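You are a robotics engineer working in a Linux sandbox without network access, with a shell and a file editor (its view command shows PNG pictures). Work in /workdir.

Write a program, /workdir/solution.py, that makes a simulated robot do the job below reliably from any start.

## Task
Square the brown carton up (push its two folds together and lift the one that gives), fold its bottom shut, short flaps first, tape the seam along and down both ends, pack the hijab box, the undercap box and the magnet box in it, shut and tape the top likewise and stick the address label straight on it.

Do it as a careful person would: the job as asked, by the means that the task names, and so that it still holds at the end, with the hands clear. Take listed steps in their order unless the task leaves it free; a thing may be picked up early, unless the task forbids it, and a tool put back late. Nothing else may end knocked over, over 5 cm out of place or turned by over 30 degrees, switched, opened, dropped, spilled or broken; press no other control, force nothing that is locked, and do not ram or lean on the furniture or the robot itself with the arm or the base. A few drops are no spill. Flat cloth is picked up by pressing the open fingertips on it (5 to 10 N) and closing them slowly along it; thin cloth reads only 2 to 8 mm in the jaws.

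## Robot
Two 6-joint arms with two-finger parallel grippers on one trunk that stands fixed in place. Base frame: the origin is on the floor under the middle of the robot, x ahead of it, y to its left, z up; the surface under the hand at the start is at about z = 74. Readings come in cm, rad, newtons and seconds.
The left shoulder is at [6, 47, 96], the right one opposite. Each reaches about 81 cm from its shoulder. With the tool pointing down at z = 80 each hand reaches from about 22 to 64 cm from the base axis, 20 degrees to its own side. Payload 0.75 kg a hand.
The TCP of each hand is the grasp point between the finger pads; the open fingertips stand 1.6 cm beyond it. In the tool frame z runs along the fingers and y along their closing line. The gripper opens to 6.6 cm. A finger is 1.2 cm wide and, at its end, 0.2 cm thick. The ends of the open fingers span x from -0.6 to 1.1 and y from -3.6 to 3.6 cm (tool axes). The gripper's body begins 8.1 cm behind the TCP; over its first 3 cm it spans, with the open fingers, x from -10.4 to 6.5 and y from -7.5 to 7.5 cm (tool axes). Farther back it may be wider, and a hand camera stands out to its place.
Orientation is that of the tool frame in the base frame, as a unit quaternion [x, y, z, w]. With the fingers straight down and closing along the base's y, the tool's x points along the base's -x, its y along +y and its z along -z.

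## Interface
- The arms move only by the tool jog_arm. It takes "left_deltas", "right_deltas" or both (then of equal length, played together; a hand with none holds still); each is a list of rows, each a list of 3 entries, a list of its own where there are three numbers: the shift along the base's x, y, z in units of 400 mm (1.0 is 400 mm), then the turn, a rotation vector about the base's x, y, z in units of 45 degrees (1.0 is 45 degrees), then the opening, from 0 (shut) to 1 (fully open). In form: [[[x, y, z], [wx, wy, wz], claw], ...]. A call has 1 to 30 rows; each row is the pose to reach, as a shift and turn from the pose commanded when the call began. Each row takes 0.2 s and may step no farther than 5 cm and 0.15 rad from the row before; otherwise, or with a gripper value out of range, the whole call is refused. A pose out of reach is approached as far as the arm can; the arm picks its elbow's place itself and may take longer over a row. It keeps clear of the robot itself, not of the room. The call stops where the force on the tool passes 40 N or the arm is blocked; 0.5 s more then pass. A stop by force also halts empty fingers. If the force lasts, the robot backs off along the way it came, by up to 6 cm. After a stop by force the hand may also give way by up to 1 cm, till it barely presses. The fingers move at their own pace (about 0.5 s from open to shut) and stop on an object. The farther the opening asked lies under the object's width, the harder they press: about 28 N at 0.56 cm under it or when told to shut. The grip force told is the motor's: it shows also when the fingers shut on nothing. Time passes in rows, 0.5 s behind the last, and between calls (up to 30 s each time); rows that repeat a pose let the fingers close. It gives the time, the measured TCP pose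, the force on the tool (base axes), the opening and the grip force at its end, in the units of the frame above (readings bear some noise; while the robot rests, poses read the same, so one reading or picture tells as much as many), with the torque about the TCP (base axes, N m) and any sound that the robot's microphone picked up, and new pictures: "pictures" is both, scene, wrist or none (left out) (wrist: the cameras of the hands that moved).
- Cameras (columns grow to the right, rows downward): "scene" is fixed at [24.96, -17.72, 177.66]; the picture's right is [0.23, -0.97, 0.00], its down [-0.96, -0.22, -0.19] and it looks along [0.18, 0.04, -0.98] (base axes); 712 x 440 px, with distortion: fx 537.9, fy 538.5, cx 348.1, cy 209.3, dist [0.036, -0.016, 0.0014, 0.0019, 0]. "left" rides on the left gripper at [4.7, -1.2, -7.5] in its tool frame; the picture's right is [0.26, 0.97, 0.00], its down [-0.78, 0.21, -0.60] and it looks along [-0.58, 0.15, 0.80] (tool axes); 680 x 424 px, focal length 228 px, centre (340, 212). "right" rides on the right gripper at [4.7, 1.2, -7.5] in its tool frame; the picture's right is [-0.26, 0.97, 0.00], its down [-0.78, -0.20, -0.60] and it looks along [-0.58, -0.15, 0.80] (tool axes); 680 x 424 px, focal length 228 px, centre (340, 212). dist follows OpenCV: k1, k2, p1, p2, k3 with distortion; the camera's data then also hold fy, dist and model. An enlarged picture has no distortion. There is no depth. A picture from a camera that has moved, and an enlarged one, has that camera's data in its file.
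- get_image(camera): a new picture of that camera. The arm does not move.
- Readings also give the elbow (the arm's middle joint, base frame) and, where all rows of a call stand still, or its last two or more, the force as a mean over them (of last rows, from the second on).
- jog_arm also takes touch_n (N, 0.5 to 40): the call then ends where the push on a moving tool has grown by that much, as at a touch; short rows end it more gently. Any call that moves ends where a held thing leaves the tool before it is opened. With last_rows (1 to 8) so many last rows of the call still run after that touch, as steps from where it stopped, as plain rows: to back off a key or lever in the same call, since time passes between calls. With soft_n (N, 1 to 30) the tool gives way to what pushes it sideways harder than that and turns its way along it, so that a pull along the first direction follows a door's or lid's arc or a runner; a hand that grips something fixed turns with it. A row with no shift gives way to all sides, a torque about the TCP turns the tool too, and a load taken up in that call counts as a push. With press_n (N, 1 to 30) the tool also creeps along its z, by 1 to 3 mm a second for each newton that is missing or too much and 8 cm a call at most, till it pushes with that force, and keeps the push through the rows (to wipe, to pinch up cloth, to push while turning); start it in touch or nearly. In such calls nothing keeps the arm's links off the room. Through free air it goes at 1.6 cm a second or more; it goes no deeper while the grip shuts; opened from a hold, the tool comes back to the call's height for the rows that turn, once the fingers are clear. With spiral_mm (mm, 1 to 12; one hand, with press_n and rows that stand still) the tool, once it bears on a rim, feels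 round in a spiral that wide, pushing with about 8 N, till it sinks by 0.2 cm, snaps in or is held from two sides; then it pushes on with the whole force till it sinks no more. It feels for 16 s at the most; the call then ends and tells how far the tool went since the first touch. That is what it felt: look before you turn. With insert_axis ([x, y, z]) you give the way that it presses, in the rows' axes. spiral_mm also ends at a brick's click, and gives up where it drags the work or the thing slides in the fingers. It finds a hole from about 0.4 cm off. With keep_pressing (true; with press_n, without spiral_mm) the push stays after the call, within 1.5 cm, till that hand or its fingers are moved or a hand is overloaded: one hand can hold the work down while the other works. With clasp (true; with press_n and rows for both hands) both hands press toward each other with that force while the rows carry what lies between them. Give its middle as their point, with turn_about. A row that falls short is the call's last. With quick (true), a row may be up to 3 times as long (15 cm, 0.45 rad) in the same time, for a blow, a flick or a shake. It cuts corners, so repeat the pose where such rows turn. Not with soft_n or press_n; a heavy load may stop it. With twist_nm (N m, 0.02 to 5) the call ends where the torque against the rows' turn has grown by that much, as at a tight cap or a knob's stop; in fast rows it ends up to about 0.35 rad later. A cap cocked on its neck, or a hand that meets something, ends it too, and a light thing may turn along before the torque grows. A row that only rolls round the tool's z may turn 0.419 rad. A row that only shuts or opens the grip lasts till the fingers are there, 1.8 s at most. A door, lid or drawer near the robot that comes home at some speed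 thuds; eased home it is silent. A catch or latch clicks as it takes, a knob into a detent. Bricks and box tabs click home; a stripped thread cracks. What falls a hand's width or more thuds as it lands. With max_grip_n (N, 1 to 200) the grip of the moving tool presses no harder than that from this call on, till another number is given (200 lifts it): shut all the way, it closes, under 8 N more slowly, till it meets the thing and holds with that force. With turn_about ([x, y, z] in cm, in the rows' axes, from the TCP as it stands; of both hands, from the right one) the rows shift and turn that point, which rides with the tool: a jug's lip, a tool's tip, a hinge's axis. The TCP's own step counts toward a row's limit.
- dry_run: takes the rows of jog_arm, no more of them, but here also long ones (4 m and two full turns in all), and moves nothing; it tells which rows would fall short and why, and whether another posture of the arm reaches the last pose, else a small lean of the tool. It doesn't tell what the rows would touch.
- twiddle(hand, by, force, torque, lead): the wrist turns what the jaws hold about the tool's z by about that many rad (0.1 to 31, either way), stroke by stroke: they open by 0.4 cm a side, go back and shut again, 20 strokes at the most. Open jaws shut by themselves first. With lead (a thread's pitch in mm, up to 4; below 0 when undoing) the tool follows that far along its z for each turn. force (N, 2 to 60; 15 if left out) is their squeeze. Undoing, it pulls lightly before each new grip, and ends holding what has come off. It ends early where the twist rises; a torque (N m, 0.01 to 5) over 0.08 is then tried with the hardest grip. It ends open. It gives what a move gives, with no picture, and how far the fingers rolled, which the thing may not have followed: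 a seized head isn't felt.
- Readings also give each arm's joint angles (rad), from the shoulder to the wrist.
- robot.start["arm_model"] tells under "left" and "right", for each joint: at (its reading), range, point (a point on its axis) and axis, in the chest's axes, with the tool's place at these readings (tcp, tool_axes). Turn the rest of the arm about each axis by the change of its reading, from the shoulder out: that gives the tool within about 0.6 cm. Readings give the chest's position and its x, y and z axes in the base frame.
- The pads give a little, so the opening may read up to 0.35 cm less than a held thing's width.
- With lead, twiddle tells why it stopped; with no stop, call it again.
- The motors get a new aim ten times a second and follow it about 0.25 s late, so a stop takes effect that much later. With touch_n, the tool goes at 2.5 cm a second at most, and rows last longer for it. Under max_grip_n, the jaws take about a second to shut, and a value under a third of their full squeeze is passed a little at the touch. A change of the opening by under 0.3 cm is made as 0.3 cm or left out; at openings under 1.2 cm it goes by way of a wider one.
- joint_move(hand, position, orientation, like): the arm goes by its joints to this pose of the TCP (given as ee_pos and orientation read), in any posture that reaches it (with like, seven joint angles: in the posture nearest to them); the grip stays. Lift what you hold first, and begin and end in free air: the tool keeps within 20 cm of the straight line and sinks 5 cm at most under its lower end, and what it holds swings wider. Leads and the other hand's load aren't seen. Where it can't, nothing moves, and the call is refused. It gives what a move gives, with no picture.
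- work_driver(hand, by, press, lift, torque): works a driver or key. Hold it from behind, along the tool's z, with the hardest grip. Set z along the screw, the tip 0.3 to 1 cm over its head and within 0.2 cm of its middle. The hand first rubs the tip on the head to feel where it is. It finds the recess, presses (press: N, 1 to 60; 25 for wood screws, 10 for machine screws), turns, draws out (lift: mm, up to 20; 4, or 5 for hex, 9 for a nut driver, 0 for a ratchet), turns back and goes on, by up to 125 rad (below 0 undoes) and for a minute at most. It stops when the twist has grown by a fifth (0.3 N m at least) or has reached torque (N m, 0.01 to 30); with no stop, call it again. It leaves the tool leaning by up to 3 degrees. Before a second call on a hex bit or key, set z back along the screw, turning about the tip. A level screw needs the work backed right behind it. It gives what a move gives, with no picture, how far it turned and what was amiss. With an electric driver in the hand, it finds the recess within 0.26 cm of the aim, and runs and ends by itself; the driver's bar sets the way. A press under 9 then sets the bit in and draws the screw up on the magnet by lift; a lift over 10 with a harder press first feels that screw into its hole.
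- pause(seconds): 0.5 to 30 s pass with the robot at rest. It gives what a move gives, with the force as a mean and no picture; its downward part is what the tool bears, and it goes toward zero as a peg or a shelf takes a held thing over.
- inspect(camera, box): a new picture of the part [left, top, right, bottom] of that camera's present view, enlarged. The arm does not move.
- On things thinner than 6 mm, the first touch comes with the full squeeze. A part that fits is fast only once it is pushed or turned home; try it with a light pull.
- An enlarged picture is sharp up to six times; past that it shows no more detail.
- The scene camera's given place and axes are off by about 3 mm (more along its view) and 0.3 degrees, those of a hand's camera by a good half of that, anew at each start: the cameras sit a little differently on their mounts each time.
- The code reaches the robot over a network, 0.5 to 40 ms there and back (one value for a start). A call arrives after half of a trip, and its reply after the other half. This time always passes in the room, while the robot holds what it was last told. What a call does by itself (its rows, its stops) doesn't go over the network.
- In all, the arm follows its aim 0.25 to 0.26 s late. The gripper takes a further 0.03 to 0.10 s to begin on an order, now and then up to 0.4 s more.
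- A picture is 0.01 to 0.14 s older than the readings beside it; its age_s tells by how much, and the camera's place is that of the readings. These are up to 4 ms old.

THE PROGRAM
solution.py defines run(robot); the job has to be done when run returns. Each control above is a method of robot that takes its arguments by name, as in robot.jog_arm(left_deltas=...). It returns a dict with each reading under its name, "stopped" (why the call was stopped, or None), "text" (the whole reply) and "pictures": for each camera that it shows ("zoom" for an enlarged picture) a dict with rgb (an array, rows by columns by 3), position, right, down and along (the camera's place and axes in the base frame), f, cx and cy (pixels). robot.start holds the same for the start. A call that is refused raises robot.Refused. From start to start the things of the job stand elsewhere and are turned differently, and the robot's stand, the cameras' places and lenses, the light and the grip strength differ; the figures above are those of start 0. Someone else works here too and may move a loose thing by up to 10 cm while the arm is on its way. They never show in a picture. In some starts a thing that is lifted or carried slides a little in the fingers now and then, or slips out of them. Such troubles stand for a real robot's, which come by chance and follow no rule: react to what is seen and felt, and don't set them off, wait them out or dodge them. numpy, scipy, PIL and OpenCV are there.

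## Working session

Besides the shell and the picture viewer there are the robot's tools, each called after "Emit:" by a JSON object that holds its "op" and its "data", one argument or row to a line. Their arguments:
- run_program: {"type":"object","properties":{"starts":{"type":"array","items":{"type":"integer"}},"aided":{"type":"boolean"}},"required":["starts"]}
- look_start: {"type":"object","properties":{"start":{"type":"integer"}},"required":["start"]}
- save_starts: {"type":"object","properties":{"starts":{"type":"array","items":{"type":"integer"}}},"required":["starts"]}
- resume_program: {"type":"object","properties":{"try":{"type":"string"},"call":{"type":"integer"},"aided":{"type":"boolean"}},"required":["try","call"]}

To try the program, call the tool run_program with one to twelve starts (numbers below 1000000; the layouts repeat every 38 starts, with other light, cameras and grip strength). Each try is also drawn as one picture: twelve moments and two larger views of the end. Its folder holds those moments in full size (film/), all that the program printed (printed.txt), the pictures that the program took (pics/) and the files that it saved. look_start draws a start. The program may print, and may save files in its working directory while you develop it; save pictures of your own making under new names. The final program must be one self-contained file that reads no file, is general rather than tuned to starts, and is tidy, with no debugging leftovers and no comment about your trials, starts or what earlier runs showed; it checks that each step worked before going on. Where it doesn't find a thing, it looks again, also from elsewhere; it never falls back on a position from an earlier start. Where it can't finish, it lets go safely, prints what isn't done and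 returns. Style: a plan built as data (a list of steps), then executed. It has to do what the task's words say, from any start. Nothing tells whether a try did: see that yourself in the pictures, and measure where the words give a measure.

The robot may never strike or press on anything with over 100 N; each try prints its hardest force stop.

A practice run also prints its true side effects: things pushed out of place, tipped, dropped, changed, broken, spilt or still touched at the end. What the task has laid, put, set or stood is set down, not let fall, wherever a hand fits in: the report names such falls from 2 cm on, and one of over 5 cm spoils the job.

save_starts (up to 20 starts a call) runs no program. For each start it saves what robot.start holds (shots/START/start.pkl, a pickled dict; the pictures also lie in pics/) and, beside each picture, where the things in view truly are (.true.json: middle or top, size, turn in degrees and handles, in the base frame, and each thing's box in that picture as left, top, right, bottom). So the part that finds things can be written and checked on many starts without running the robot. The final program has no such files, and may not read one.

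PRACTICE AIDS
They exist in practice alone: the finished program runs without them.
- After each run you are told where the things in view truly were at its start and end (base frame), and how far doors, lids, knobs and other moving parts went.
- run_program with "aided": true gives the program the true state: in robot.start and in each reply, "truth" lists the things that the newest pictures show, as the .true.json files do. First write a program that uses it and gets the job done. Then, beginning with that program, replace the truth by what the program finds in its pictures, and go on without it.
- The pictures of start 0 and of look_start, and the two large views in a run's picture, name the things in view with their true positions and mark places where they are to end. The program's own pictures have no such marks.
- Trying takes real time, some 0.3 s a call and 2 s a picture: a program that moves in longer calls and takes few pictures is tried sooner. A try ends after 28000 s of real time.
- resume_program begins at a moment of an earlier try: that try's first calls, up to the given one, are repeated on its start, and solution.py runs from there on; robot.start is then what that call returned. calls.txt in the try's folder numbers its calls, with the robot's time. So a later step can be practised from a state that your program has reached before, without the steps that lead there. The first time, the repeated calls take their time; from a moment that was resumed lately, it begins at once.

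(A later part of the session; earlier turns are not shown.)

View /workdir/v/a.png

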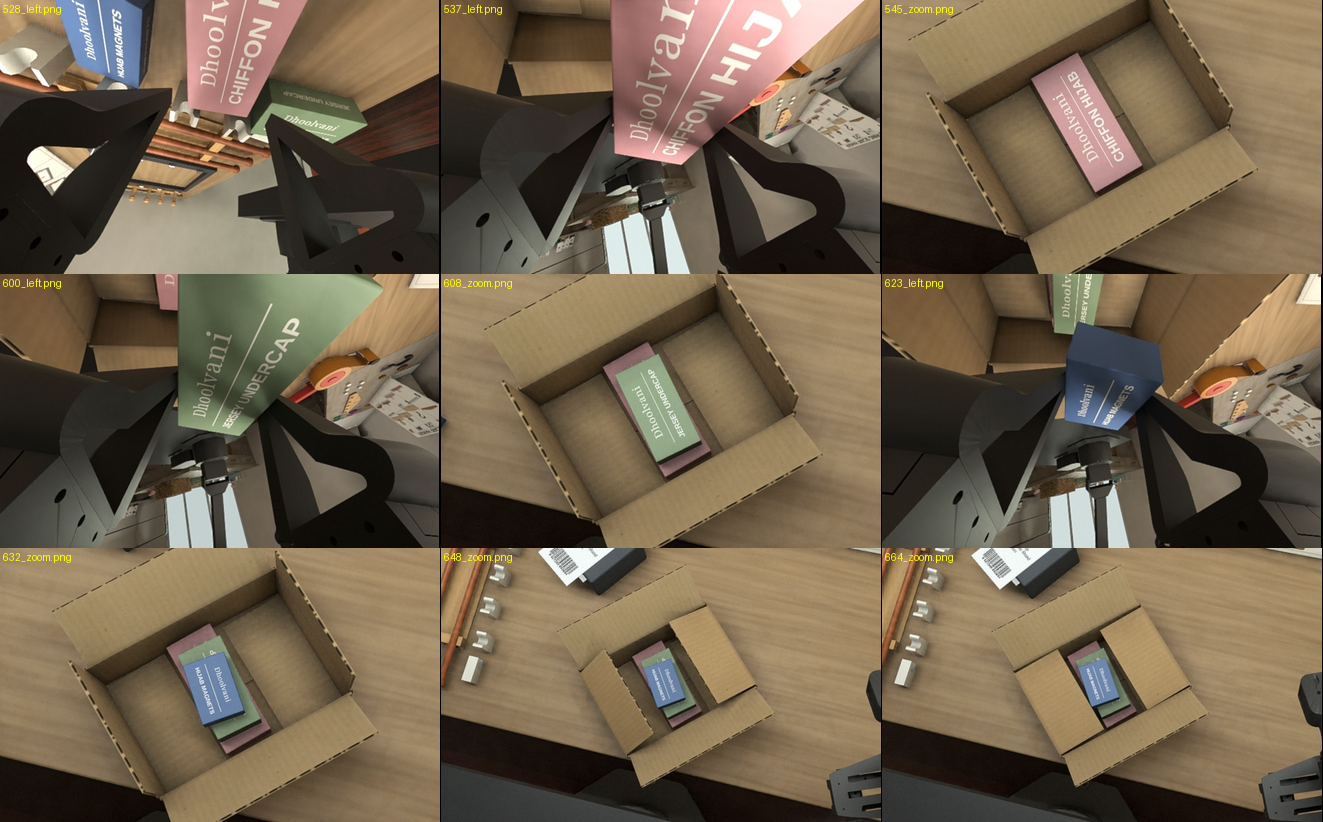

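```bash
cd /workdir; wc -l src/*.py; cat src/75_boxes.py
```

```text
   119 src/10_geometry.py
   479 src/20_arms.py
   280 src/30_sight.py
   172 src/35_things.py
   297 src/40_job.py
   524 src/50_carton.py
   358 src/60_tape.py
   157 src/70_parking.py
   179 src/75_boxes.py
   126 src/80_label.py
    78 src/90_plan.py
  2769 total
# --------------------------------------------------------------------------------------------
# Moving and packing the boxes
# --------------------------------------------------------------------------------------------

BOX_WEIGHT, BOX_GRIP = 1.0, 20
FLOOR = 0.35


def holds_box(job, box):
    return abs(job.left.opening - box.size[1] + 0.1) < 0.45


def look_closely(job, box, place):
    """The box's place as the left hand's camera sees it, if it is still about there."""
    seen = fit_box(job.wrist_view(job.left), box, place, 2, 18)
    return seen[0] if seen and seen[0].near(place, 1.6, 15) else None


def take_box(job, box, grasp, place):
    """Picks a box up. Gives the TCP's pose in the box's axes."""
    body, arm, pose = job.body, job.left, on_box(box, grasp, place)
    body.reach(arm, moved(pose, 7 * Z), pose)
    body.shift(arm, -2.5 * Z)
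    body.settle(arm)
    place = look_closely(job, box, place)
    if not place:
        body.shift(arm, 5 * Z)
        raise Trouble(f'the {box.name} is no longer where it was')
    pose = on_box(box, grasp, place)
    body.go(arm, moved(pose, 3 * Z), speed=1)
    body.settle(arm)
    body.go(arm, pose, speed=1)
    if arm.lag()[2] < -0.9:
        body.shift(arm, 7 * Z)
        raise Trouble(f'the fingers do not get round the {box.name}')
    body.go(arm, Pose(grip=0), hold=7, max_grip_n=BOX_GRIP)
    hold = Pose(place.local(arm.pose.p) * (1, 0, 1), on_box(box, grasp).R)
    corners = np.vstack(cuboid(box.size)[1:])
    arm.carry(-hold.p @ hold.R, BOX_WEIGHT, (box.size[2] / 2 * Z - hold.p) @ hold.R, (corners - hold.p) @ hold.R)
    del job.room.blocks[box.name]
    job.held = box, hold, place
    body.shift(arm, 7 * Z, speed=1.2, may_stop=True)
    if not holds_box(job, box):
        raise Trouble(f'the {box.name} does not come up')
    return hold


def hold_now(job, box, hold):
    """The TCP's pose in the axes of the held box, which may have slid between the fingers."""
    if not holds_box(job, box):
        raise Trouble(f'the {box.name} has slipped out of the fingers')
    return job.seen_hold(job.left, hold, cuboid(box.size), box.colour, 1.5, 20) or hold


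def holding_at(hold, base, axes):
    """The pose that gives the held box these axes, with the middle of its base at a point."""
    return Pose(base + axes @ hold.p, axes @ hold.R)


def let_go(job):
    job.left.empty()
    job.held = None
    job.body.go(job.left, job.left.pose, Pose(grip=1), hold=4)


def set_box_down(job, box, hold, goal):
    body, arm = job.body, job.left
    pose = holding_at(hold, goal.at(), goal.axes)
    body.reach(arm, moved(pose, 7 * Z), pose)
    pose = holding_at(hold_now(job, box, hold), goal.at(), goal.axes)
    body.go(arm, moved(pose, 5 * Z))
    body.settle(arm)
    body.go(arm, moved(pose, -0.5 * Z), speed=1)
    let_go(job)
    note_box(job, box, goal)
    body.shift(arm, 8 * Z, speed=2)


def drag_box(job, box, pose, shift):
    body, arm = job.body, job.left
    body.reach(arm, moved(pose, 6 * Z), pose, moved(pose, shift))
    body.go(arm, moved(pose, 3 * Z))
    body.settle(arm)
    if look_closely(job, box, job.boxes[box]):
        body.go(arm, pose, pose._replace(push=-5 * Z), speed=1)
        body.go(arm, moved(pose, shift)._replace(push=-5 * Z + 2 * unit(shift)), speed=0.8)
    body.go(arm, Pose(push=ZERO), Pose(arm.goal.p + 7 * Z), speed=2)


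def choose_parking(job, boxes):
    """Chooses the places for the work on the carton. Gives the moves of boxes that they call for."""
    standing = [job.standing] if job.rim else standing_places(job)
    flipping = [job.flipping] if job.rim == UPRIGHT else flipping_places(job)
    for margin, job.flipping, job.standing in itertools.product((1, 0), flipping, standing):
        moves = parking_plan(job, {box: Spots(job, box, margin) for box in boxes}, {})
        if moves is not None:
            return moves
    raise Trouble('there is no room for the boxes beside the carton')


def boxes_stayed(job):
    """Looks for the boxes, and tells whether they are where they were left."""
    noted = dict(job.boxes)
    find_boxes(job)
    return all(job.boxes[box].near(place, 2, 20) for box, place in noted.items())


def make_room(job):
    """Brings the boxes out of the way of the work on the carton, and within reach to be packed."""
    find_boxes(job)
    for _ in range(7):
        stuck = [box for box, place in job.boxes.items()
                 if not any(possible_grasps(job, box, place, MOVABLE[1:]))]
        drags = [(box, *drag) for box in stuck for drag in [drag_plan(job, box)] if drag]
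        moves = [] if drags else choose_parking(job, [box for box in job.boxes if box not in stuck])
        if drags:
            drag_box(job, *drags[0])
        for box, grasp, start, goal in moves:
            set_box_down(job, box, take_box(job, box, grasp, start), goal)
        if (not (moves or drags) or boxes_stayed(job)) and not stuck:
            return
    raise Trouble('a box is out of reach')


def keep_room(job):
    if not boxes_stayed(job):
        make_room(job)


def packing_path(job, box, hold, level):
    """The held box's way down into the middle of the carton, where it lies across it.

    The hand leans as far as it must to reach, so that the box lands on its near lower edge.
    """
    place, half = job.carton, box.size[1] / 2

    def pose(way, up):
        for angle in range(0, 41):
            axes = turn(-place.n, angle) @ way.axes
            edge = place.at(-half + 0.22 * min(max(angle - 17, 0), up * 3), 0, level + up)
            leaning = holding_at(hold, edge + half * turn(-place.n, angle) @ place.u, axes)
            if slack('left', leaning) > 3.6:
                break
        return leaning

    paths = [[pose(way, up) for up in np.linspace(20 - level, 0, 9)]
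             for way in place._replace(yaw=place.yaw - 90).both_ways()]
    paths.sort(key=lambda path: abs(path[-1].R[:, 2] @ place.u))
    return max(paths, key=lambda path: min(-0.02, best_posture('left', path)[1]))


def pack(job, box):
    """Lays a box across the middle of the carton, on the boxes that are in it."""
    body, arm, grasp = job.body, job.left, packing_grasp(box)
    level = FLOOR + sum(other.size[2] for other in BOXES if other not in job.boxes)
    shift_carton(job, job.standing, 2.5, 7)
    for _ in range(2):
        find_box(job, box)
        ways = [way for way in job.boxes[box].both_ways()
                if can_reach(job, on_box(box, grasp, way), [box.name], 0.1)]
        if ways:
            break
        make_room(job)
    else:
        raise Trouble(f'the hand cannot take the {box.name} to pack it')
    hold = take_box(job, box, grasp, ways[0])
    body.reach(arm, *packing_path(job, box, hold, level))
    confirm_carton(job)
    path = packing_path(job, box, hold_now(job, box, hold), level)
    body.go(arm, *path[:3], speed=1.5)
    body.settle(arm, times=2)
    body.go(arm, *path[3:], moved(path[-1], -0.4 * Z), speed=0.8)
    let_go(job)
    body.go(arm, *path[-2::-1], speed=1.5)
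    across = job.carton._replace(yaw=job.carton.yaw + 90)
    seen, _ = job.find(f'{box.name} in the carton', lambda view: fit_box(view, box, across, 3, 15, level),
                       across.at(up=level), 12)
    log('   packed', rnd(job.carton.local(seen.at())), round(seen.yaw - across.yaw))
    del job.boxes[box]
```

```bash
cd /workdir; cat src/30_sight.py
```

```text
# --------------------------------------------------------------------------------------------
# Pictures
# --------------------------------------------------------------------------------------------

# A tint is (log red/green, log blue/green). Pictures are balanced to give wood and card this one.
WOOD_TINT = vec(0.20, -0.29)

# Hue is the bearing of the tint, depth its length, and light the log brightness over the wood's.
# Pale colours burn out to white in a bright picture.
Colour = namedtuple('Colour', 'hue spread depth light pale', defaults=(False,))
WOOD = Colour(-55, 20, (0.17, 0.75), (-1.0, 0.5))
BARE_TABLE = Colour(-55, 17, (0.17, 0.56), (-0.75, 0.45))
PINK = Colour(0, 27, (0.11, 0.70), (-1.2, 1.0), pale=True)
GREEN = Colour(-118, 35, (0.09, 0.70), (-1.0, 0.8))
BLUE = Colour(122, 35, (0.15, 1.00), (-1.0, 0.8))
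RED = Colour(-3, 22, (0.33, 2.50), (-0.9, 0.8))
DEEP_RED = Colour(-7, 18, (0.55, 2.50), (-2.4, 0.8))
GREY = Colour(0, 360, (-1.0, 0.19), (-3.0, 0.3))
WHITE = Colour(0, 360, (-1.0, 0.16), (0.27, 2.0))

EDGE_BINS = 16


def between(values, low, high, soft):
    """1 well inside the range, 0 well outside it, and a ramp of that width at its ends."""
    return np.clip(np.minimum(values - low, high - values) / soft + 0.5, 0, 1)


class View:
    """A picture together with its camera, whose given place is corrected by a shift and a twist."""

    def __init__(self, picture, shift=ZERO, twist=ZERO, balance=None):
        self.eye = vec(*picture['position']) + shift
        self.axes = np.array([picture[axis] for axis in ('right', 'down', 'along')]) @ matrix(twist).T
        self.focal = vec(picture['f'], picture.get('fy') or picture['f'])
        self.centre = vec(picture['cx'], picture['cy'])
        self.lens = picture.get('dist')
        self.rgb = np.asarray(picture['rgb'])
        self.size = vec(*self.rgb.shape[1::-1])
        self.log = np.log(cv2.GaussianBlur(self.rgb.astype(np.float32), (0, 0), 0.8) + 4)
        tint = self.log[..., [0, 2]] - self.log[..., 1:2]
        light = self.log.mean(axis=2)
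        self.balance = balance or self._wood(tint, light)
        tint = tint + (WOOD_TINT - self.balance[0]).astype(np.float32)
        self.hue = np.degrees(np.arctan2(tint[..., 1], tint[..., 0]))
        self.depth = np.hypot(tint[..., 0], tint[..., 1])
        self.light = light - self.balance[1]

    @staticmethod
    def _wood(tint, light):
        wood = (np.abs(tint - WOOD_TINT).max(axis=2) < 0.17) & (light > 4.2)
        if wood.mean() < 0.03:
            return WOOD_TINT, 4.9
        return np.median(tint[wood], axis=0), float(np.median(light[wood]))

    def seen_from(self, origin, axes):
        """The same view in other axes, which have that origin on the table under the robot."""
        view = copy.copy(self)
        view.eye, view.axes = (self.eye - origin) @ axes + TABLE * Z, self.axes @ axes
        return view

    def project(self, points):
        seen = (np.asarray(points) - self.eye) @ self.axes.T
        depth = np.maximum(seen[..., 2], 1e-3)
        x, y = seen[..., 0] / depth, seen[..., 1] / depth
        if self.lens is not None:
            k1, k2, p1, p2, k3 = self.lens
            r2 = np.minimum(x * x + y * y, 1.5)
            gain = 1 + r2 * (k1 + r2 * (k2 + r2 * k3))
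            x, y = (x * gain + 2 * p1 * x * y + p2 * (r2 + 2 * x * x),
                    y * gain + 2 * p2 * x * y + p1 * (r2 + 2 * y * y))
        return np.stack([x, y], axis=-1) * self.focal + self.centre

    def scale(self, point):
        """Pixels to the cm at a point."""
        return self.focal[0] / max((point - self.eye) @ self.axes[2], 3.0)

    def inside(self, pixels):
        return ((pixels >= 0) & (pixels <= self.size - 1)).all(axis=-1)

    def sample(self, image, points, outside=0.0):
        pixels = self.project(points)
        values = ndimage.map_coordinates(image, [pixels[..., 1], pixels[..., 0]], order=1)
        return np.where(self.inside(pixels), values, outside)

    def likeness(self, colour):
        """How well each pixel has that colour, from 0 to 1."""
        like = (between(wrap(self.hue - colour.hue), -colour.spread, colour.spread, 10)
                * between(self.depth, *colour.depth, 0.05)
                * between(self.light, *colour.light, 0.12))
        if colour.pale:
            red, green, blue = np.moveaxis(np.exp(self.log) - 4, 2, 0)
            burnt = between(red, 247, 300, 6) * between(blue - green, -22, 30, 8)
            like = np.maximum(like, burnt)
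        return like.astype(np.float32)

    def robot(self):
        """The dark grey pixels, which may be the robot hiding something."""
        return ((self.light < -0.4) & (self.depth < 0.2) | (self.light < -1.3)).astype(np.float32)

    def share(self, colour, points):
        """The share of these points that show that colour, of those that can be seen.

        Also gives the share that can be seen.
        """
        seen = self.sample(self.robot(), points, outside=1.0) < 0.3
        like = self.sample(self.likeness(colour), points) > 0.5
        return (like & seen).sum() / max(seen.sum(), 1), seen.mean()


def fit_solids(view, colour, solids, guesses):
    """The numbers for which convex solids cover most of a colour and least else, and how well they do.

    solids gives the corners of each solid for some numbers. The search begins at the best guesses.
    """
    wrong = 0.5 - ndimage.grey_closing(view.likeness(colour)[::2, ::2], size=(9, 9))

    def cost(numbers):
        mask = np.zeros(wrong.shape, np.uint8)
        for corners in solids(numbers):
            pixels = np.clip(8 * view.project(corners), -1e5, 1e5).astype(np.int32)
            cv2.fillConvexPoly(mask, cv2.convexHull(pixels), 1, shift=4)
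        return float(wrong[mask > 0].sum())

    steps = np.vstack([np.zeros(len(guesses[0])), np.eye(len(guesses[0])) / 2])
    best = min((optimize.minimize(cost, guess, method='Nelder-Mead',
                                  options={'initial_simplex': guess + steps, 'xatol': 0.03, 'fatol': 10})
                for guess in sorted(guesses, key=cost)[:3]), key=lambda result: result.fun)
    return best.x, -best.fun / wrong.size


def grid(along, across, up, step=0.5):
    """Points that fill a level rectangle."""
    a, b = np.meshgrid(*(np.linspace(low, high, 1 + max(1, round((high - low) / step)))
                         for low, high in (along, across)), indexing='ij')
    return np.stack([a, b, np.full(a.shape, float(up))], axis=-1)


def plate(start, end, reach):
    """The four corners of a face that reaches out from the line between two points."""
    return np.array([start, end, np.add(end, reach), np.add(start, reach)], float)


def slab(along, across, up):
    return plate((along[0], across[0], up), (along[1], across[0], up), (across[1] - across[0]) * Y)


def sides(face, drop):
    return [plate(a, b, -drop * Z) for a, b in zip(face, np.roll(face, -1, axis=0))]


def cuboid(size, foot=0.0):
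    length, width, height = size
    top = slab((-length / 2, length / 2), (-width / 2, width / 2), foot + height)
    return [top] + sides(top, height)


def ring(centre, radius):
    return np.array([centre + radius * heading(angle) for angle in range(0, 360, 15)])


def hidden(points, eye, faces):
    """Which points lie behind one of the four-cornered faces."""
    rays = eye - points
    rays = rays / np.linalg.norm(rays, axis=-1, keepdims=True)
    behind = np.zeros(points.shape[:-1], bool)
    for face in faces:
        if len(face) == 4:
            a, b = face[1] - face[0], face[3] - face[0]
            a, b, across = np.linalg.inv(np.column_stack([a, b, unit(np.cross(a, b))]))
            way = (face[0] - points) @ across / (rays @ across + 1e-9)
            hit = points + way[..., None] * rays - face[0]
            behind |= (way > 0.5) & (np.abs(hit @ a - 0.5) < 0.5) & (np.abs(hit @ b - 0.5) < 0.5)
    return behind


def outline(faces, eye, count=320):
    """Points along the edges of the faces that the eye sees, and the edges' directions there."""
    edges = [(a, b) for face in faces for a, b in zip(face, np.roll(face, -1, axis=0))]
    edges = list({tuple(np.round(a + b, 1)): (a, b) for a, b in edges if norm(b - a) > 0}.values())
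    step = sum(norm(b - a) for a, b in edges) / count
    points, directions = [], []
    for a, b in edges:
        number = max(1, round(norm(b - a) / step))
        points += [a + (b - a) * (i + 0.5) / number for i in range(number)]
        directions += [unit(b - a)] * number
    points, directions = np.array(points), np.array(directions)
    seen = ~hidden(points, eye, faces)
    return points[seen], directions[seen]


class Edges:
    """The edges in a view, sorted by direction, for fitting shapes to them.

    With a colour, only the rim of what has that colour counts.
    """

    def __init__(self, view, colour=None):
        self.view = view
        image, level = (view.likeness(colour)[..., None], 0.05) if colour else (view.log, 0.012)
        gy, gx = (ndimage.gaussian_filter(image, (1, 1, 0), order=order)
                  for order in ((1, 0, 0), (0, 1, 0)))
        xx, xy, yy = (cv2.GaussianBlur((a * b).mean(axis=2), (0, 0), 1.0)
                      for a, b in ((gx, gx), (gx, gy), (gy, gy)))
        maps = []
        for index in range(EDGE_BINS):
            sin, cos = sin_cos(index * 180 / EDGE_BINS)
            along = np.maximum(cos * cos * xx + 2 * sin * cos * xy + sin * sin * yy, 0)
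            strength = np.maximum(np.sqrt(np.maximum(xx + yy - along, 0)) - 2 * np.sqrt(along), 0)
            maps.append(strength / (strength + level))
        self.maps = {0: np.array(maps)}

    def without_robot(self):
        self.maps = {0: self.maps[0] * (1 - cv2.dilate(self.view.robot(), np.ones((7, 7))))}
        return self

    def _widened(self, pixels):
        if pixels not in self.maps:
            kernel = np.ones((2 * pixels + 1,) * 2, np.uint8)
            self.maps[pixels] = np.array([
                cv2.GaussianBlur(cv2.dilate(image, kernel), (0, 0), pixels / 2)
                for image in self.maps[0]])
        return self.maps[pixels]

    def _strengths(self, points, directions, shifts, slack):
        way = self.view.project(points + 0.1 * directions) - self.view.project(points)
        bins = np.round(np.arctan2(way[:, 1], way[:, 0]) / np.pi * EDGE_BINS).astype(int)
        pixels = np.round(self.view.project(points + shifts[:, None])).astype(int)
        inside = self.view.inside(pixels)
        pixels[~inside] = 0
        return self._widened(slack)[bins % EDGE_BINS, pixels[..., 1], pixels[..., 0]] * inside

    def match(self, points, directions, shifts=ZERO[None], slack=0):
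        """The mean edge strength along an outline, for each of its shifts."""
        return self._strengths(points, directions, shifts, slack).mean(axis=1)

    def score(self, faces, place, slack=1):
        points, directions = outline(faces, place.local(self.view.eye))
        return float(self.match(place.world(points), directions @ place.axes.T, slack=slack)[0])

    def evidence(self, faces, place):
        """The length of the edges that a shape explains, less that of those it claims in vain."""
        points, directions = outline(faces, place.local(self.view.eye), 1200)
        points, scale = place.world(points), self.view.scale(place.at())
        found = self._strengths(points, directions @ place.axes.T, ZERO[None], round(0.15 * scale))[0]
        pixels = self.view.project(points)
        neighbours = spatial.cKDTree(pixels).query_ball_point(pixels, 0.5 * scale, return_length=True)
        return float(((found - 0.35) * self.view.inside(pixels) / neighbours).sum())

    def _search(self, faces, guess, reach, swing, step, keep):
        points, directions = outline(faces, guess.local(self.view.eye), 160 if keep > 1 else 400)
        turn_step = math.degrees(step / np.hypot(points[:, 0], points[:, 1]).max())
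        offsets, turns = (np.arange(-round(span / each), round(span / each) + 1) * each
                          for span, each in ((reach, step), (swing, turn_step)))
        shifts = np.array([(a, b, 0) for a in offsets for b in offsets])
        slack = int(0.55 * step * self.view.scale(guess.at()))
        places = [guess._replace(yaw=guess.yaw + angle) for angle in turns]
        scores = np.array([self.match(p.world(points), directions @ p.axes.T, shifts, slack)
                           for p in places]).reshape(len(turns), len(offsets), len(offsets))
        peaks = np.argwhere(scores == ndimage.maximum_filter(scores, 3))
        peaks = sorted(map(tuple, peaks), key=lambda peak: -scores[peak])[:keep]
        return [Place(guess.x + offsets[a], guess.y + offsets[b], places[t].yaw)
                for t, a, b in peaks], turn_step

    def fit(self, faces, guess, reach, swing):
        """The best place for a shape within reach of a guess, and how well it fits there."""
        first = max(0.4, reach / 22)
        places, first_turn = self._search(faces, guess, reach, swing, first, keep=6)
        found = []
        for place in places:
            step, turn_step = first, first_turn
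            while step > 0.07:
                (place,), turn_step = self._search(faces, place, 1.2 * step,
                                                   1.2 * turn_step * (swing > 0), step / 2.5, 1)
                step /= 2.5
            found.append((self.score(faces, place), place))
        score, place = max(found)
        return place, score
```

```bash
cd /workdir; cat src/35_things.py src/40_job.py
```

```text
# --------------------------------------------------------------------------------------------
# The things of the job
# --------------------------------------------------------------------------------------------

Box = namedtuple('Box', 'name size colour')
HIJAB = Box('hijab box', (13.5, 5.5, 3.8), PINK)
UNDERCAP = Box('undercap box', (10.0, 5.0, 3.4), GREEN)
MAGNET = Box('magnet box', (6.5, 4.5, 2.6), BLUE)
BOXES = (HIJAB, UNDERCAP, MAGNET)

LABEL_SIZE = (11.4, 7.6)
FEEDER_HEIGHT = 7.5

# The carton's place is the middle of the wall that it lies on, or else of its footprint.
LENGTH, WIDTH, HEIGHT, FLAP = 22.0, 15.0, 10.1, 7.6
END, SIDE = 11.3, 7.7
TUBE = HEIGHT / 2 + FLAP
BANDS = ((-TUBE, -HEIGHT / 2), (-HEIGHT / 2, HEIGHT / 2), (HEIGHT / 2, TUBE))

# The height of the long flaps' hinges as the carton stands on its open top flaps or on its bottom.
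BOTTOM_UP, UPRIGHT = 17.65, 10.45

# How far each upper flap is folded in from upright, and how far the walls are out of square.
Flaps = namedtuple('Flaps', 'near right far left shear', defaults=(0,))
OPEN, AJAR, SHUT = Flaps(0, 0, 0, 0), Flaps(50, 85, 50, 85), Flaps(90, 90, 90, 90)

# The tape gun lies on its side, its length along u.
GUN_MIDDLE = 2.9
GUN_ROLL = vec(3.9, 0.7, 0)
GUN_ROLLER = vec(14.2, -5.0, GUN_MIDDLE)


def flat_carton():
    folds = (-LENGTH / 2, WIDTH - LENGTH / 2, LENGTH / 2 + WIDTH)
    return [slab(along, across, 0.9 + 0.2 * (along[0] > 0))
            for along in zip(folds, folds[1:]) for across in BANDS]


def lying_carton(angle):
    """The carton on a long wall, with its short walls raised by that angle."""
    sin, cos = sin_cos(angle)
    side = (WIDTH + 0.2) * vec(cos, 0, sin)
    left, right = vec(0.1 - END, 0, 0.2), vec(END - 0.1, 0, 0.2)
    folds = (left, right, right + side, left + side, left)
    return [plate(a + low * Y, b + low * Y, (high - low) * Y)
            for a, b in zip(folds, folds[1:]) for low, high in BANDS]


def standing_carton(rim, flaps):
    sin, cos = sin_cos(flaps.shear)
    hinges = slab((-END, END), (-SIDE, SIDE), rim) @ np.array([X, vec(sin, cos, 0), Z])
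    faces = sides(hinges, HEIGHT)
    if rim == BOTTOM_UP:
        faces += sides(hinges - HEIGHT * Z, FLAP)
    if flaps == SHUT:
        return faces + [hinges]
    for a, b, angle, drop in zip(hinges, np.roll(hinges, -1, axis=0), flaps, (0, 0.35, 0, 0.35)):
        (sin, cos), slot = sin_cos(angle), 0.5 * unit(b - a)
        if not drop or min(flaps.near, flaps.far) < 80:
            reach = FLAP * (sin * np.cross(Z, unit(b - a)) + cos * Z)
            faces.append(plate(a + slot - drop * Z, b - slot - drop * Z, reach))
    return faces


def lying_gun():
    """The outline of the gun's red parts, the handle and the hub."""
    handle = slab((-15.3, -2.3), (-2.9, -0.7), GUN_MIDDLE + 0.9)
    return [handle, ring(GUN_ROLL + (GUN_MIDDLE + 2.6) * Z, 3.6)]


def label_face(up):
    length, width = LABEL_SIZE
    return [slab((-length / 2, length / 2), (-width / 2, width / 2), up)]


def blobs(view, colour, up, area, region=((20, 78), (-72, 55))):
    """The places of the largest patches of a colour at a height, of about that area or less."""
    points = grid(*region, TABLE + up)
    mask = ndimage.binary_closing(view.sample(view.likeness(colour), points) > 0.5, iterations=2)
    labels, count = ndimage.label(ndimage.binary_opening(mask, iterations=2))
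    patches = [points[labels == index + 1][:, :2] for index in range(count)]
    patches = [p for p in patches if 0.25 * area < len(p) / 4 < 3.2 * area]
    return [Place(*p.mean(axis=0), bearing(np.linalg.eigh(np.cov(p.T))[1][:, 1]))
            for p in sorted(patches, key=len, reverse=True)[:4]]


def box_top(box, foot=0.0):
    length, width, height = box.size
    return grid((0.4 - length / 2, length / 2 - 0.4), (0.4 - width / 2, width / 2 - 0.4),
                foot + height, 0.3)


def fit_box(view, box, guess, reach, swing, foot=0.0):
    """The place of a box near a guess and how sure that is, or None if it is not there."""
    place, score = Edges(view, box.colour).fit(cuboid(box.size, foot), guess, reach, swing)
    like, seen = view.share(box.colour, place.world(box_top(box, foot)))
    return (place, score * like) if like > 0.7 and seen > 0.25 and score > 0.25 else None


def spot_box(view, box):
    length, width, height = box.size
    fits = [fit_box(view, box, guess, 3, 90)
            for guess in blobs(view, box.colour, height, length * width, ((22, 70), (-45, 48)))]
    fits = [fit for fit in fits if fit]
    return max(fits, key=lambda fit: fit[1])[0] if fits else None


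def fit_flat_carton(view, guess, reach, swing):
    place, score = Edges(view).fit(flat_carton(), guess, reach, swing)
    return place if score > 0.38 else None


def fit_lying_carton(view, guess, reach, angles):
    """The place of the lying carton and the angle of its short walls, or None."""
    edges, angle, place = Edges(view), angles[len(angles) // 2], guess
    for _ in range(3):
        place, _ = edges.fit(lying_carton(angle), place, reach, 3 * reach)
        options = [(place.shifted(share * WIDTH * (sin_cos(angle)[1] - sin_cos(other)[1])), other)
                   for other in angles for share in (0, 0.5, 1)]
        place, angle = max(options, key=lambda option: edges.evidence(lying_carton(option[1]), option[0]))
        reach = 1
    return (place, angle) if edges.evidence(lying_carton(angle), place) > 18 else None


def fit_standing_carton(view, rim, guess, expected, reach):
    """The place of the standing carton and the angles of its flaps, or None."""
    edges = Edges(view)

    def merit(flaps, place):
        surprise = sum(min(abs(a - b) / 10, 4) for a, b in zip(flaps[:4], expected))
        return edges.evidence(standing_carton(rim, flaps), place) - surprise

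    def fit(flaps, place, reach):
        place, _ = edges.fit(standing_carton(rim, flaps), place, reach, 2.5 * reach)
        return merit(flaps, place), place, flaps

    loose = rim == BOTTOM_UP and expected.left < 45
    _, place, flaps = max(fit(expected._replace(shear=shear), guess, reach)
                          for shear in ((-24, -16, -8, 0, 8, 16, 24) if loose else (0,)))
    for name in () if expected == SHUT else ('near', 'far', 'right', 'left'):
        options = [flaps] + [flaps._replace(**{name: angle}) for angle in range(-90, 91, 6)]
        flaps = max(options, key=lambda option: merit(option, place))
    evidence, place, flaps = fit(flaps, place, 1)
    return (place, flaps) if evidence > 26 else None


def fit_gun(view, guess, reach, swing):
    place, score = Edges(view, RED).fit(lying_gun(), guess, reach, swing)
    return place if score > 0.38 else None


def spot_gun(view):
    """The gun wherever it lies on the robot's right, and whichever way it is turned."""
    edges = Edges(view, RED)
    fits = [edges.fit(lying_gun(), patch, 11, 180)
            for patch in blobs(view, RED, 2 * GUN_MIDDLE, 40, ((22, 72), (-78, 5)))]
    place, score = max(fits, key=lambda fit: fit[1], default=(None, 0))
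    return place._replace(yaw=wrap(place.yaw)) if score > 0.5 else None


def spot_label(view):
    """The label on its dark feeder. u points from the label's free end into the feeder."""
    fits = []
    for guess in blobs(view, WHITE, FEEDER_HEIGHT, np.prod(LABEL_SIZE), ((42, 80), (-5, 45))):
        place, score = Edges(view, WHITE).fit(label_face(FEEDER_HEIGHT), guess, 3, 90)
        for end in place.both_ways():
            rim = np.vstack([grid((-2, 8), across, FEEDER_HEIGHT).reshape(-1, 3)
                             for across in ((-5.6, -4.6), (4.6, 5.6))])
            dark = (view.sample(view.likeness(GREY), end.world(rim)) > 0.5).mean()
            if score > 0.5 and dark > 0.6 and abs(end.yaw) < 90:
                fits.append((score * dark, end))
    return max(fits)[1] if fits else None
# --------------------------------------------------------------------------------------------
# Looking around
# --------------------------------------------------------------------------------------------

WORK_AREA = grid((30, 62), (-58, 32), TABLE + 3, 4).reshape(-1, 3)


def shadow(hand, pose, eye, points):
    """The share of the points that an arm at this pose hides from the eye."""
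    _, _, joints = chain(hand, postures(hand, pose)[0])
    parts = [(a + (b - a) * share, 5.5) for a, b in ((joints[1], joints[2]), (joints[2], joints[3]))
             for share in (0.25, 0.5, 0.75, 1)]
    parts += [(pose.p - back * pose.R[:, 2], radius) for back, radius in ((2, 5), (10, 10))]
    rays = (points - eye) / np.linalg.norm(points - eye, axis=1, keepdims=True)
    return np.any([np.linalg.norm(np.cross(rays, centre - eye), axis=1) < radius
                   for centre, radius in parts], axis=0).mean()


def rest_pose(hand, eye, points):
    """A high pose near the shoulder from which the arm hides the least of the points."""
    def pose(swing):
        way = heading(MIRROR[hand] * swing)
        return tip_at(SHOULDER[hand] + 25 * way + 9 * Z, lean(way, 0))

    return pose(min((25, 10, -10, -35, -60, -85, 55, 85), key=lambda swing:
                    shadow(hand, pose(swing), eye, points) + abs(swing - 25) / 5000))


def camera_pose(hand, eye, target, top):
    """The pose that puts a hand's camera at eye, looking at target, its fingers toward top."""
    side = MIRROR[hand]
    right, along = unit((-0.26 * side, 0.97, 0)), unit((-0.58, -0.15 * side, 0.8))
    sight = unit(target - eye)
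    across = unit(np.cross(top, sight))
    R = (np.column_stack([across, np.cross(sight, across), sight])
         @ np.array([right, np.cross(along, right), along]))
    R = matrix(rotvec(R))
    return Pose(eye - R @ (4.7, 1.2 * side, -7.5), R)


def fingertip_offset(view, pose):
    """How far the tip of the shut fingers is seen from where the readings put it, or None."""
    tip, (x, _, z) = pose.p + TIP * pose.R[:, 2], pose.R.T
    sight = unit(tip - view.eye)
    ahead = unit(z - (z @ sight) * sight)
    aside = np.cross(sight, ahead)
    patch = grid((-4.5, 3), (-3.5, 3.5), 0, 0.05)
    grey = np.maximum(view.robot(), view.likeness(GREY))
    grey = view.sample(grey, tip + patch[..., :1] * ahead + patch[..., 1:2] * aside) > 0.5
    labels, _ = ndimage.label(ndimage.binary_opening(grey, np.ones((5, 5))))
    finger = patch[np.isin(labels, labels[0][labels[0] > 0])]
    if not len(finger) or finger[:, 0].max() > 2.5:
        return None
    end = finger[:, 0].max()
    last = finger[finger[:, 0] > end - 1.0]
    if np.ptp(last[:, 1]) > 2.6:
        return None
    return (end + 0.3 - 0.6 * abs(x @ ahead)) * ahead + last[:, 1].mean() * aside


class Job:
    """The robot, and what it knows about the things on the table."""

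    def __init__(self, robot):
        self.robot, self.room = robot, Room()
        self.body = Body(robot, self.room)
        self.left, self.right = self.body.arms
        self.camera_error = (ZERO, ZERO)
        self.scene = View(robot.start['pictures']['scene'])
        self.carton = self.gun = self.label = self.rim = self.flaps = None
        self.squaring = self.standing = self.flipping = self.held = self.gun_hold = self.gun_home = None
        self.boxes = {}

    def look(self):
        self.scene = View(self.robot.get_image(camera='scene')['pictures']['scene'], *self.camera_error)
        return self.scene

    def zoom(self, point, radius):
        """An enlarged scene picture round a point."""
        size = self.scene.size
        half = np.minimum(radius * self.scene.scale(point) * size / size[1], size / 2)
        middle = np.clip(self.scene.project(point), half, size - half)
        box = np.r_[middle - half, middle + half].round().astype(int).tolist()
        picture = self.robot.inspect(camera='scene', box=box)['pictures']['zoom']
        return View(picture, *self.camera_error, self.scene.balance)

    def wrist_view(self, arm):
        picture = self.robot.get_image(camera=arm.hand)['pictures'][arm.hand]
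        twist, eye = arm.pose.R @ arm.reported.R.T, vec(*picture['position'])
        return View(picture, arm.pose.p + twist @ (eye - arm.reported.p) - eye, rotvec(twist))

    def seen_hold(self, arm, hold, faces, colour, reach, swing):
        """The TCP's pose in the axes of a held thing that may have slid between the fingers, or None."""
        upended = turn(X, 90)
        view = self.wrist_view(arm).seen_from(arm.pose.p, arm.pose.R @ hold.R.T @ upended)
        slid, score = Edges(view, colour).fit([(face - hold.p) @ upended for face in faces],
                                              Place(0, 0, 0), reach, swing)
        back = upended @ slid.axes.T @ upended.T
        return Pose(hold.p + upended @ slid.local(TABLE * Z), back @ hold.R) if score > 0.25 else None

    def stand_clear(self, points=WORK_AREA, arms=None):
        """Takes the arms out of the scene camera's sight of the points."""
        rests = {arm: rest_pose(arm.hand, self.scene.eye, points) for arm in arms or self.body.arms}
        rests = {arm: pose for arm, pose in rests.items() if norm(pose.p - arm.goal.p) > 0.5}
        if rests:
            self.body.travel([rests])

    def views(self, point, radius, wide=False):
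        """Ever new views of a part of the table: from the scene camera, then from a hand."""
        self.stand_clear(point + grid((-radius, radius), (-radius, radius), 0, 3).reshape(-1, 3))
        if not wide:
            yield self.zoom(point, 1.2 * radius)
        yield self.look()
        arm = self.left if point[1] > -3 else self.right
        for swing in (0, 50, -50):
            way = heading(bearing(point - SHOULDER[arm.hand]) + swing)
            poses = [camera_pose(arm.hand, point - back * way + 27 * Z, point + 6 * way, Z)
                     for back in (6, 12, 18, 24)]
            poses = [pose._replace(grip=1) for pose in poses
                     if best_posture(arm.hand, [pose])[1] > 0
                     and self.room.clearance(outer_points(pose._replace(grip=1))) > 3]
            if poses and not len(arm.extent):
                self.body.reach(arm, poses[0])
                self.body.go(arm, Pose())
                yield self.wrist_view(arm)

    def find(self, name, finder, point, radius, wide=False):
        for view in self.views(point, radius, wide):
            found = finder(view)
            if found:
                return found
        raise Trouble(f'the {name} is not to be seen')


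class Calibration:
    """A Kalman filter for the offsets of the arms' joints and the error of the scene camera."""

    JOINTS = {'left': slice(0, 6), 'right': slice(6, 12)}
    SHIFT, TWIST = slice(12, 15), slice(15, 18)

    def __init__(self):
        self.state = np.zeros(18)
        joints = np.radians([2, 1.5, 2, 4.5, 3, 2])
        self.spread = np.diag(np.r_[joints, joints, [0.35] * 3, [0.005] * 3] ** 2)
        # With the fingers straight down, the readings place the tool well.
        for hand, out in itertools.product(self.JOINTS, (25, 50)):
            q = postures(hand, Pose(SHOULDER[hand] + vec(out, 0, -18), lean(X, 0)))[0]
            rows = np.zeros((3, 18))
            rows[:, self.JOINTS[hand]] = jacobian(hand, q)[:3]
            self.update(rows / 0.35, np.zeros(3))

    def rows(self, hand, q, eye):
        """How the fingertip's place in the picture depends on the state, in units of its noise."""
        pose = chain(hand, q)[0]
        sight = pose.p + TIP * pose.R[:, 2] - eye
        rows = np.zeros((3, 18))
        rows[:, self.JOINTS[hand]] = jacobian(hand, q, TIP * Z)[:3]
        rows[:, self.SHIFT], rows[:, self.TWIST] = -np.eye(3), np.cross(sight, np.eye(3)).T
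        return (np.eye(3) - np.outer(unit(sight), unit(sight))) @ rows / 0.15

    def surprise(self, rows):
        return rows @ self.spread @ rows.T + np.eye(len(rows))

    def update(self, rows, error):
        """Takes in a measurement, unless it is too far from what was expected."""
        weight = np.linalg.inv(self.surprise(rows))
        if error @ weight @ error > 25:
            return False
        gain = self.spread @ rows.T @ weight
        self.state, self.spread = self.state + gain @ error, self.spread - gain @ rows @ self.spread
        return True


def showing_poses(job, arm):
    """Poses that show the shut fingers to the scene camera against plain wood."""
    scene, wood, options = job.scene, job.scene.likeness(WOOD), []
    around = grid((-3, 3), (-3, 3), 0, 0.4).reshape(-1, 3)
    for x, y, up, swing, tilt in itertools.product((34, 41, 48), range(-35, 26, 6), (15, 25),
                                                   (-55, -25, 0, 25, 55), (45, 68)):
        tip = vec(x, y, TABLE + up)
        pose = tip_at(tip, lean(heading(bearing(tip - SHOULDER[arm.hand]) + swing), tilt), 0)
        q = postures(arm.hand, pose)[0]
        if (slack(arm.hand, pose) > 5 and abs(unit(tip - scene.eye) @ pose.R[:, 2]) < 0.5
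                and q[WRIST_BEND] > 0.3 and best_posture(arm.hand, [pose])[1] > 0.1
                and outer_points(pose)[:, 0].max() < 56
                and scene.sample(wood, tip + around).min() > 0.5):
            options.append((pose, q))
    return options


def calibrate(job):
    """Shows the fingertips to the scene camera to learn how far the readings are off."""
    calibration = Calibration()
    for arm in job.body.arms:
        job.stand_clear()
        options, sightings = showing_poses(job, arm), 0
        for _ in range(min(9, len(options))):
            gains = [np.linalg.det(calibration.surprise(calibration.rows(arm.hand, q, job.scene.eye)))
                     for _, q in options]
            pose, _ = options.pop(int(np.argmax(gains)))
            job.body.reach(arm, pose)
            job.body.go(arm, Pose())
            view = job.zoom(pose.p, 8)
            offset = fingertip_offset(view, arm.pose)
            if offset is not None:
                sightings += calibration.update(calibration.rows(arm.hand, arm.joints, view.eye),
                                                offset / 0.15)
            for each in job.body.arms:
                each.offsets = calibration.state[calibration.JOINTS[each.hand]]
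            job.camera_error = calibration.state[calibration.SHIFT], calibration.state[calibration.TWIST]
            if sightings == 5:
                break
        if sightings < 2:
            raise Trouble(f'the scene camera does not show the {arm.hand} fingertips')


def find_flat_carton(job):
    guess = job.carton or Place(43, -16, -100)
    job.carton = job.find('flat carton', lambda view: fit_flat_carton(view, guess, 18, 50),
                          vec(43, -20, TABLE), 22, wide=True)
    job.room.blocks['carton'] = Block(job.carton.shifted(WIDTH / 2), LENGTH + WIDTH, 2 * TUBE, 1.3)


def note_box(job, box, place):
    job.boxes[box] = place
    job.room.blocks[box.name] = Block(place, *box.size)


def find_box(job, box):
    if box in job.boxes:
        point, radius = job.boxes[box].at(), 16
    else:
        point, radius = vec(45, 15, TABLE), 22
    note_box(job, box, job.find(box.name, lambda view: spot_box(view, box), point, radius, wide=True))


def find_boxes(job):
    for box in job.boxes:
        find_box(job, box)


def find_gun(job):
    guess = job.gun or Place(50, -50, 5)
    job.gun = job.find('tape gun', lambda view: fit_gun(view, guess, 16, 32) or spot_gun(view),
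                       guess.at(), 18, wide=True)
    note_gun(job)


def note_gun(job):
    job.room.blocks['gun'] = Block(job.gun.shifted(6.5, -0.5), 19, 12.5, 5.8)
    job.room.blocks['gun handle'] = Block(job.gun.shifted(-8.8, -1.8), 13.5, 3.2, 4.2)


def find_label(job):
    point = job.label.at() if job.label else vec(60, 18, TABLE)
    job.label = job.find('address label', spot_label, point + FEEDER_HEIGHT * Z, 16, wide=True)
    job.room.blocks['feeder'] = Block(job.label.shifted(2.6), 12, 12, FEEDER_HEIGHT)
    job.room.blocks['label'] = Block(job.label, *LABEL_SIZE, FEEDER_HEIGHT)


def chart_table(job):
    """Finds the table's near edge, and what else stands on it."""
    job.stand_clear()
    view, room = job.look(), job.room
    room.blocks = {name: block for name, block in room.blocks.items() if name not in Room.UNSEEN}
    cells = room.cells()
    wood = view.sample(view.likeness(WOOD), cells) > 0.5
    lanes = wood[:, (cells[0, :, 1] > -50) & (cells[0, :, 1] < 25)]
    step = ndimage.correlate1d(lanes.mean(axis=1), [-1, -1, -1, 1, 1, 1])[:50]
    room.edge = float(cells[np.argmax(step), 0, 0])
    known = np.any([hidden(block.place.local(cells), block.place.local(view.eye),
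                           cuboid((block.length + 1.2, block.width + 1.2, block.height + 0.2)))
                    for block in room.blocks.values()], axis=0)
    seen = (view.sample(view.robot(), cells, outside=1.0) < 0.3) & (cells[..., 0] > room.edge + 1)
    bare = view.sample(view.likeness(BARE_TABLE), cells) > 0.5
    clutter = ndimage.binary_closing(~bare, iterations=2) & seen & ~known
    clutter = ndimage.binary_opening(ndimage.binary_fill_holes(clutter), np.ones((3, 3)))
    clutter &= (cells[..., 1] > job.gun.y - 4) | (cells[..., 0] > job.gun.x + 20)
    # The foot of a shiny thing mirrors the table, so only its upper part shows.
    behind = cells + (cells - view.eye) * 2 / (view.eye[2] - TABLE)
    clutter |= room.read(clutter.astype(float), behind) > 0.4
    free = ndimage.binary_closing(bare | known, iterations=1) & (cells[..., 0] > room.edge) & ~clutter
    sheets = ndimage.binary_closing(view.sample(view.likeness(WHITE), cells) > 0.5, iterations=3)
    room.chart(clutter, ndimage.binary_opening(sheets & clutter, iterations=6), free)


def survey(job):
    job.stand_clear()
    job.look()
    calibrate(job)
    find_flat_carton(job)
    find_gun(job)
    find_label(job)
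    for box in BOXES:
        find_box(job, box)
    chart_table(job)
    job.squaring = squaring_place(job)
```

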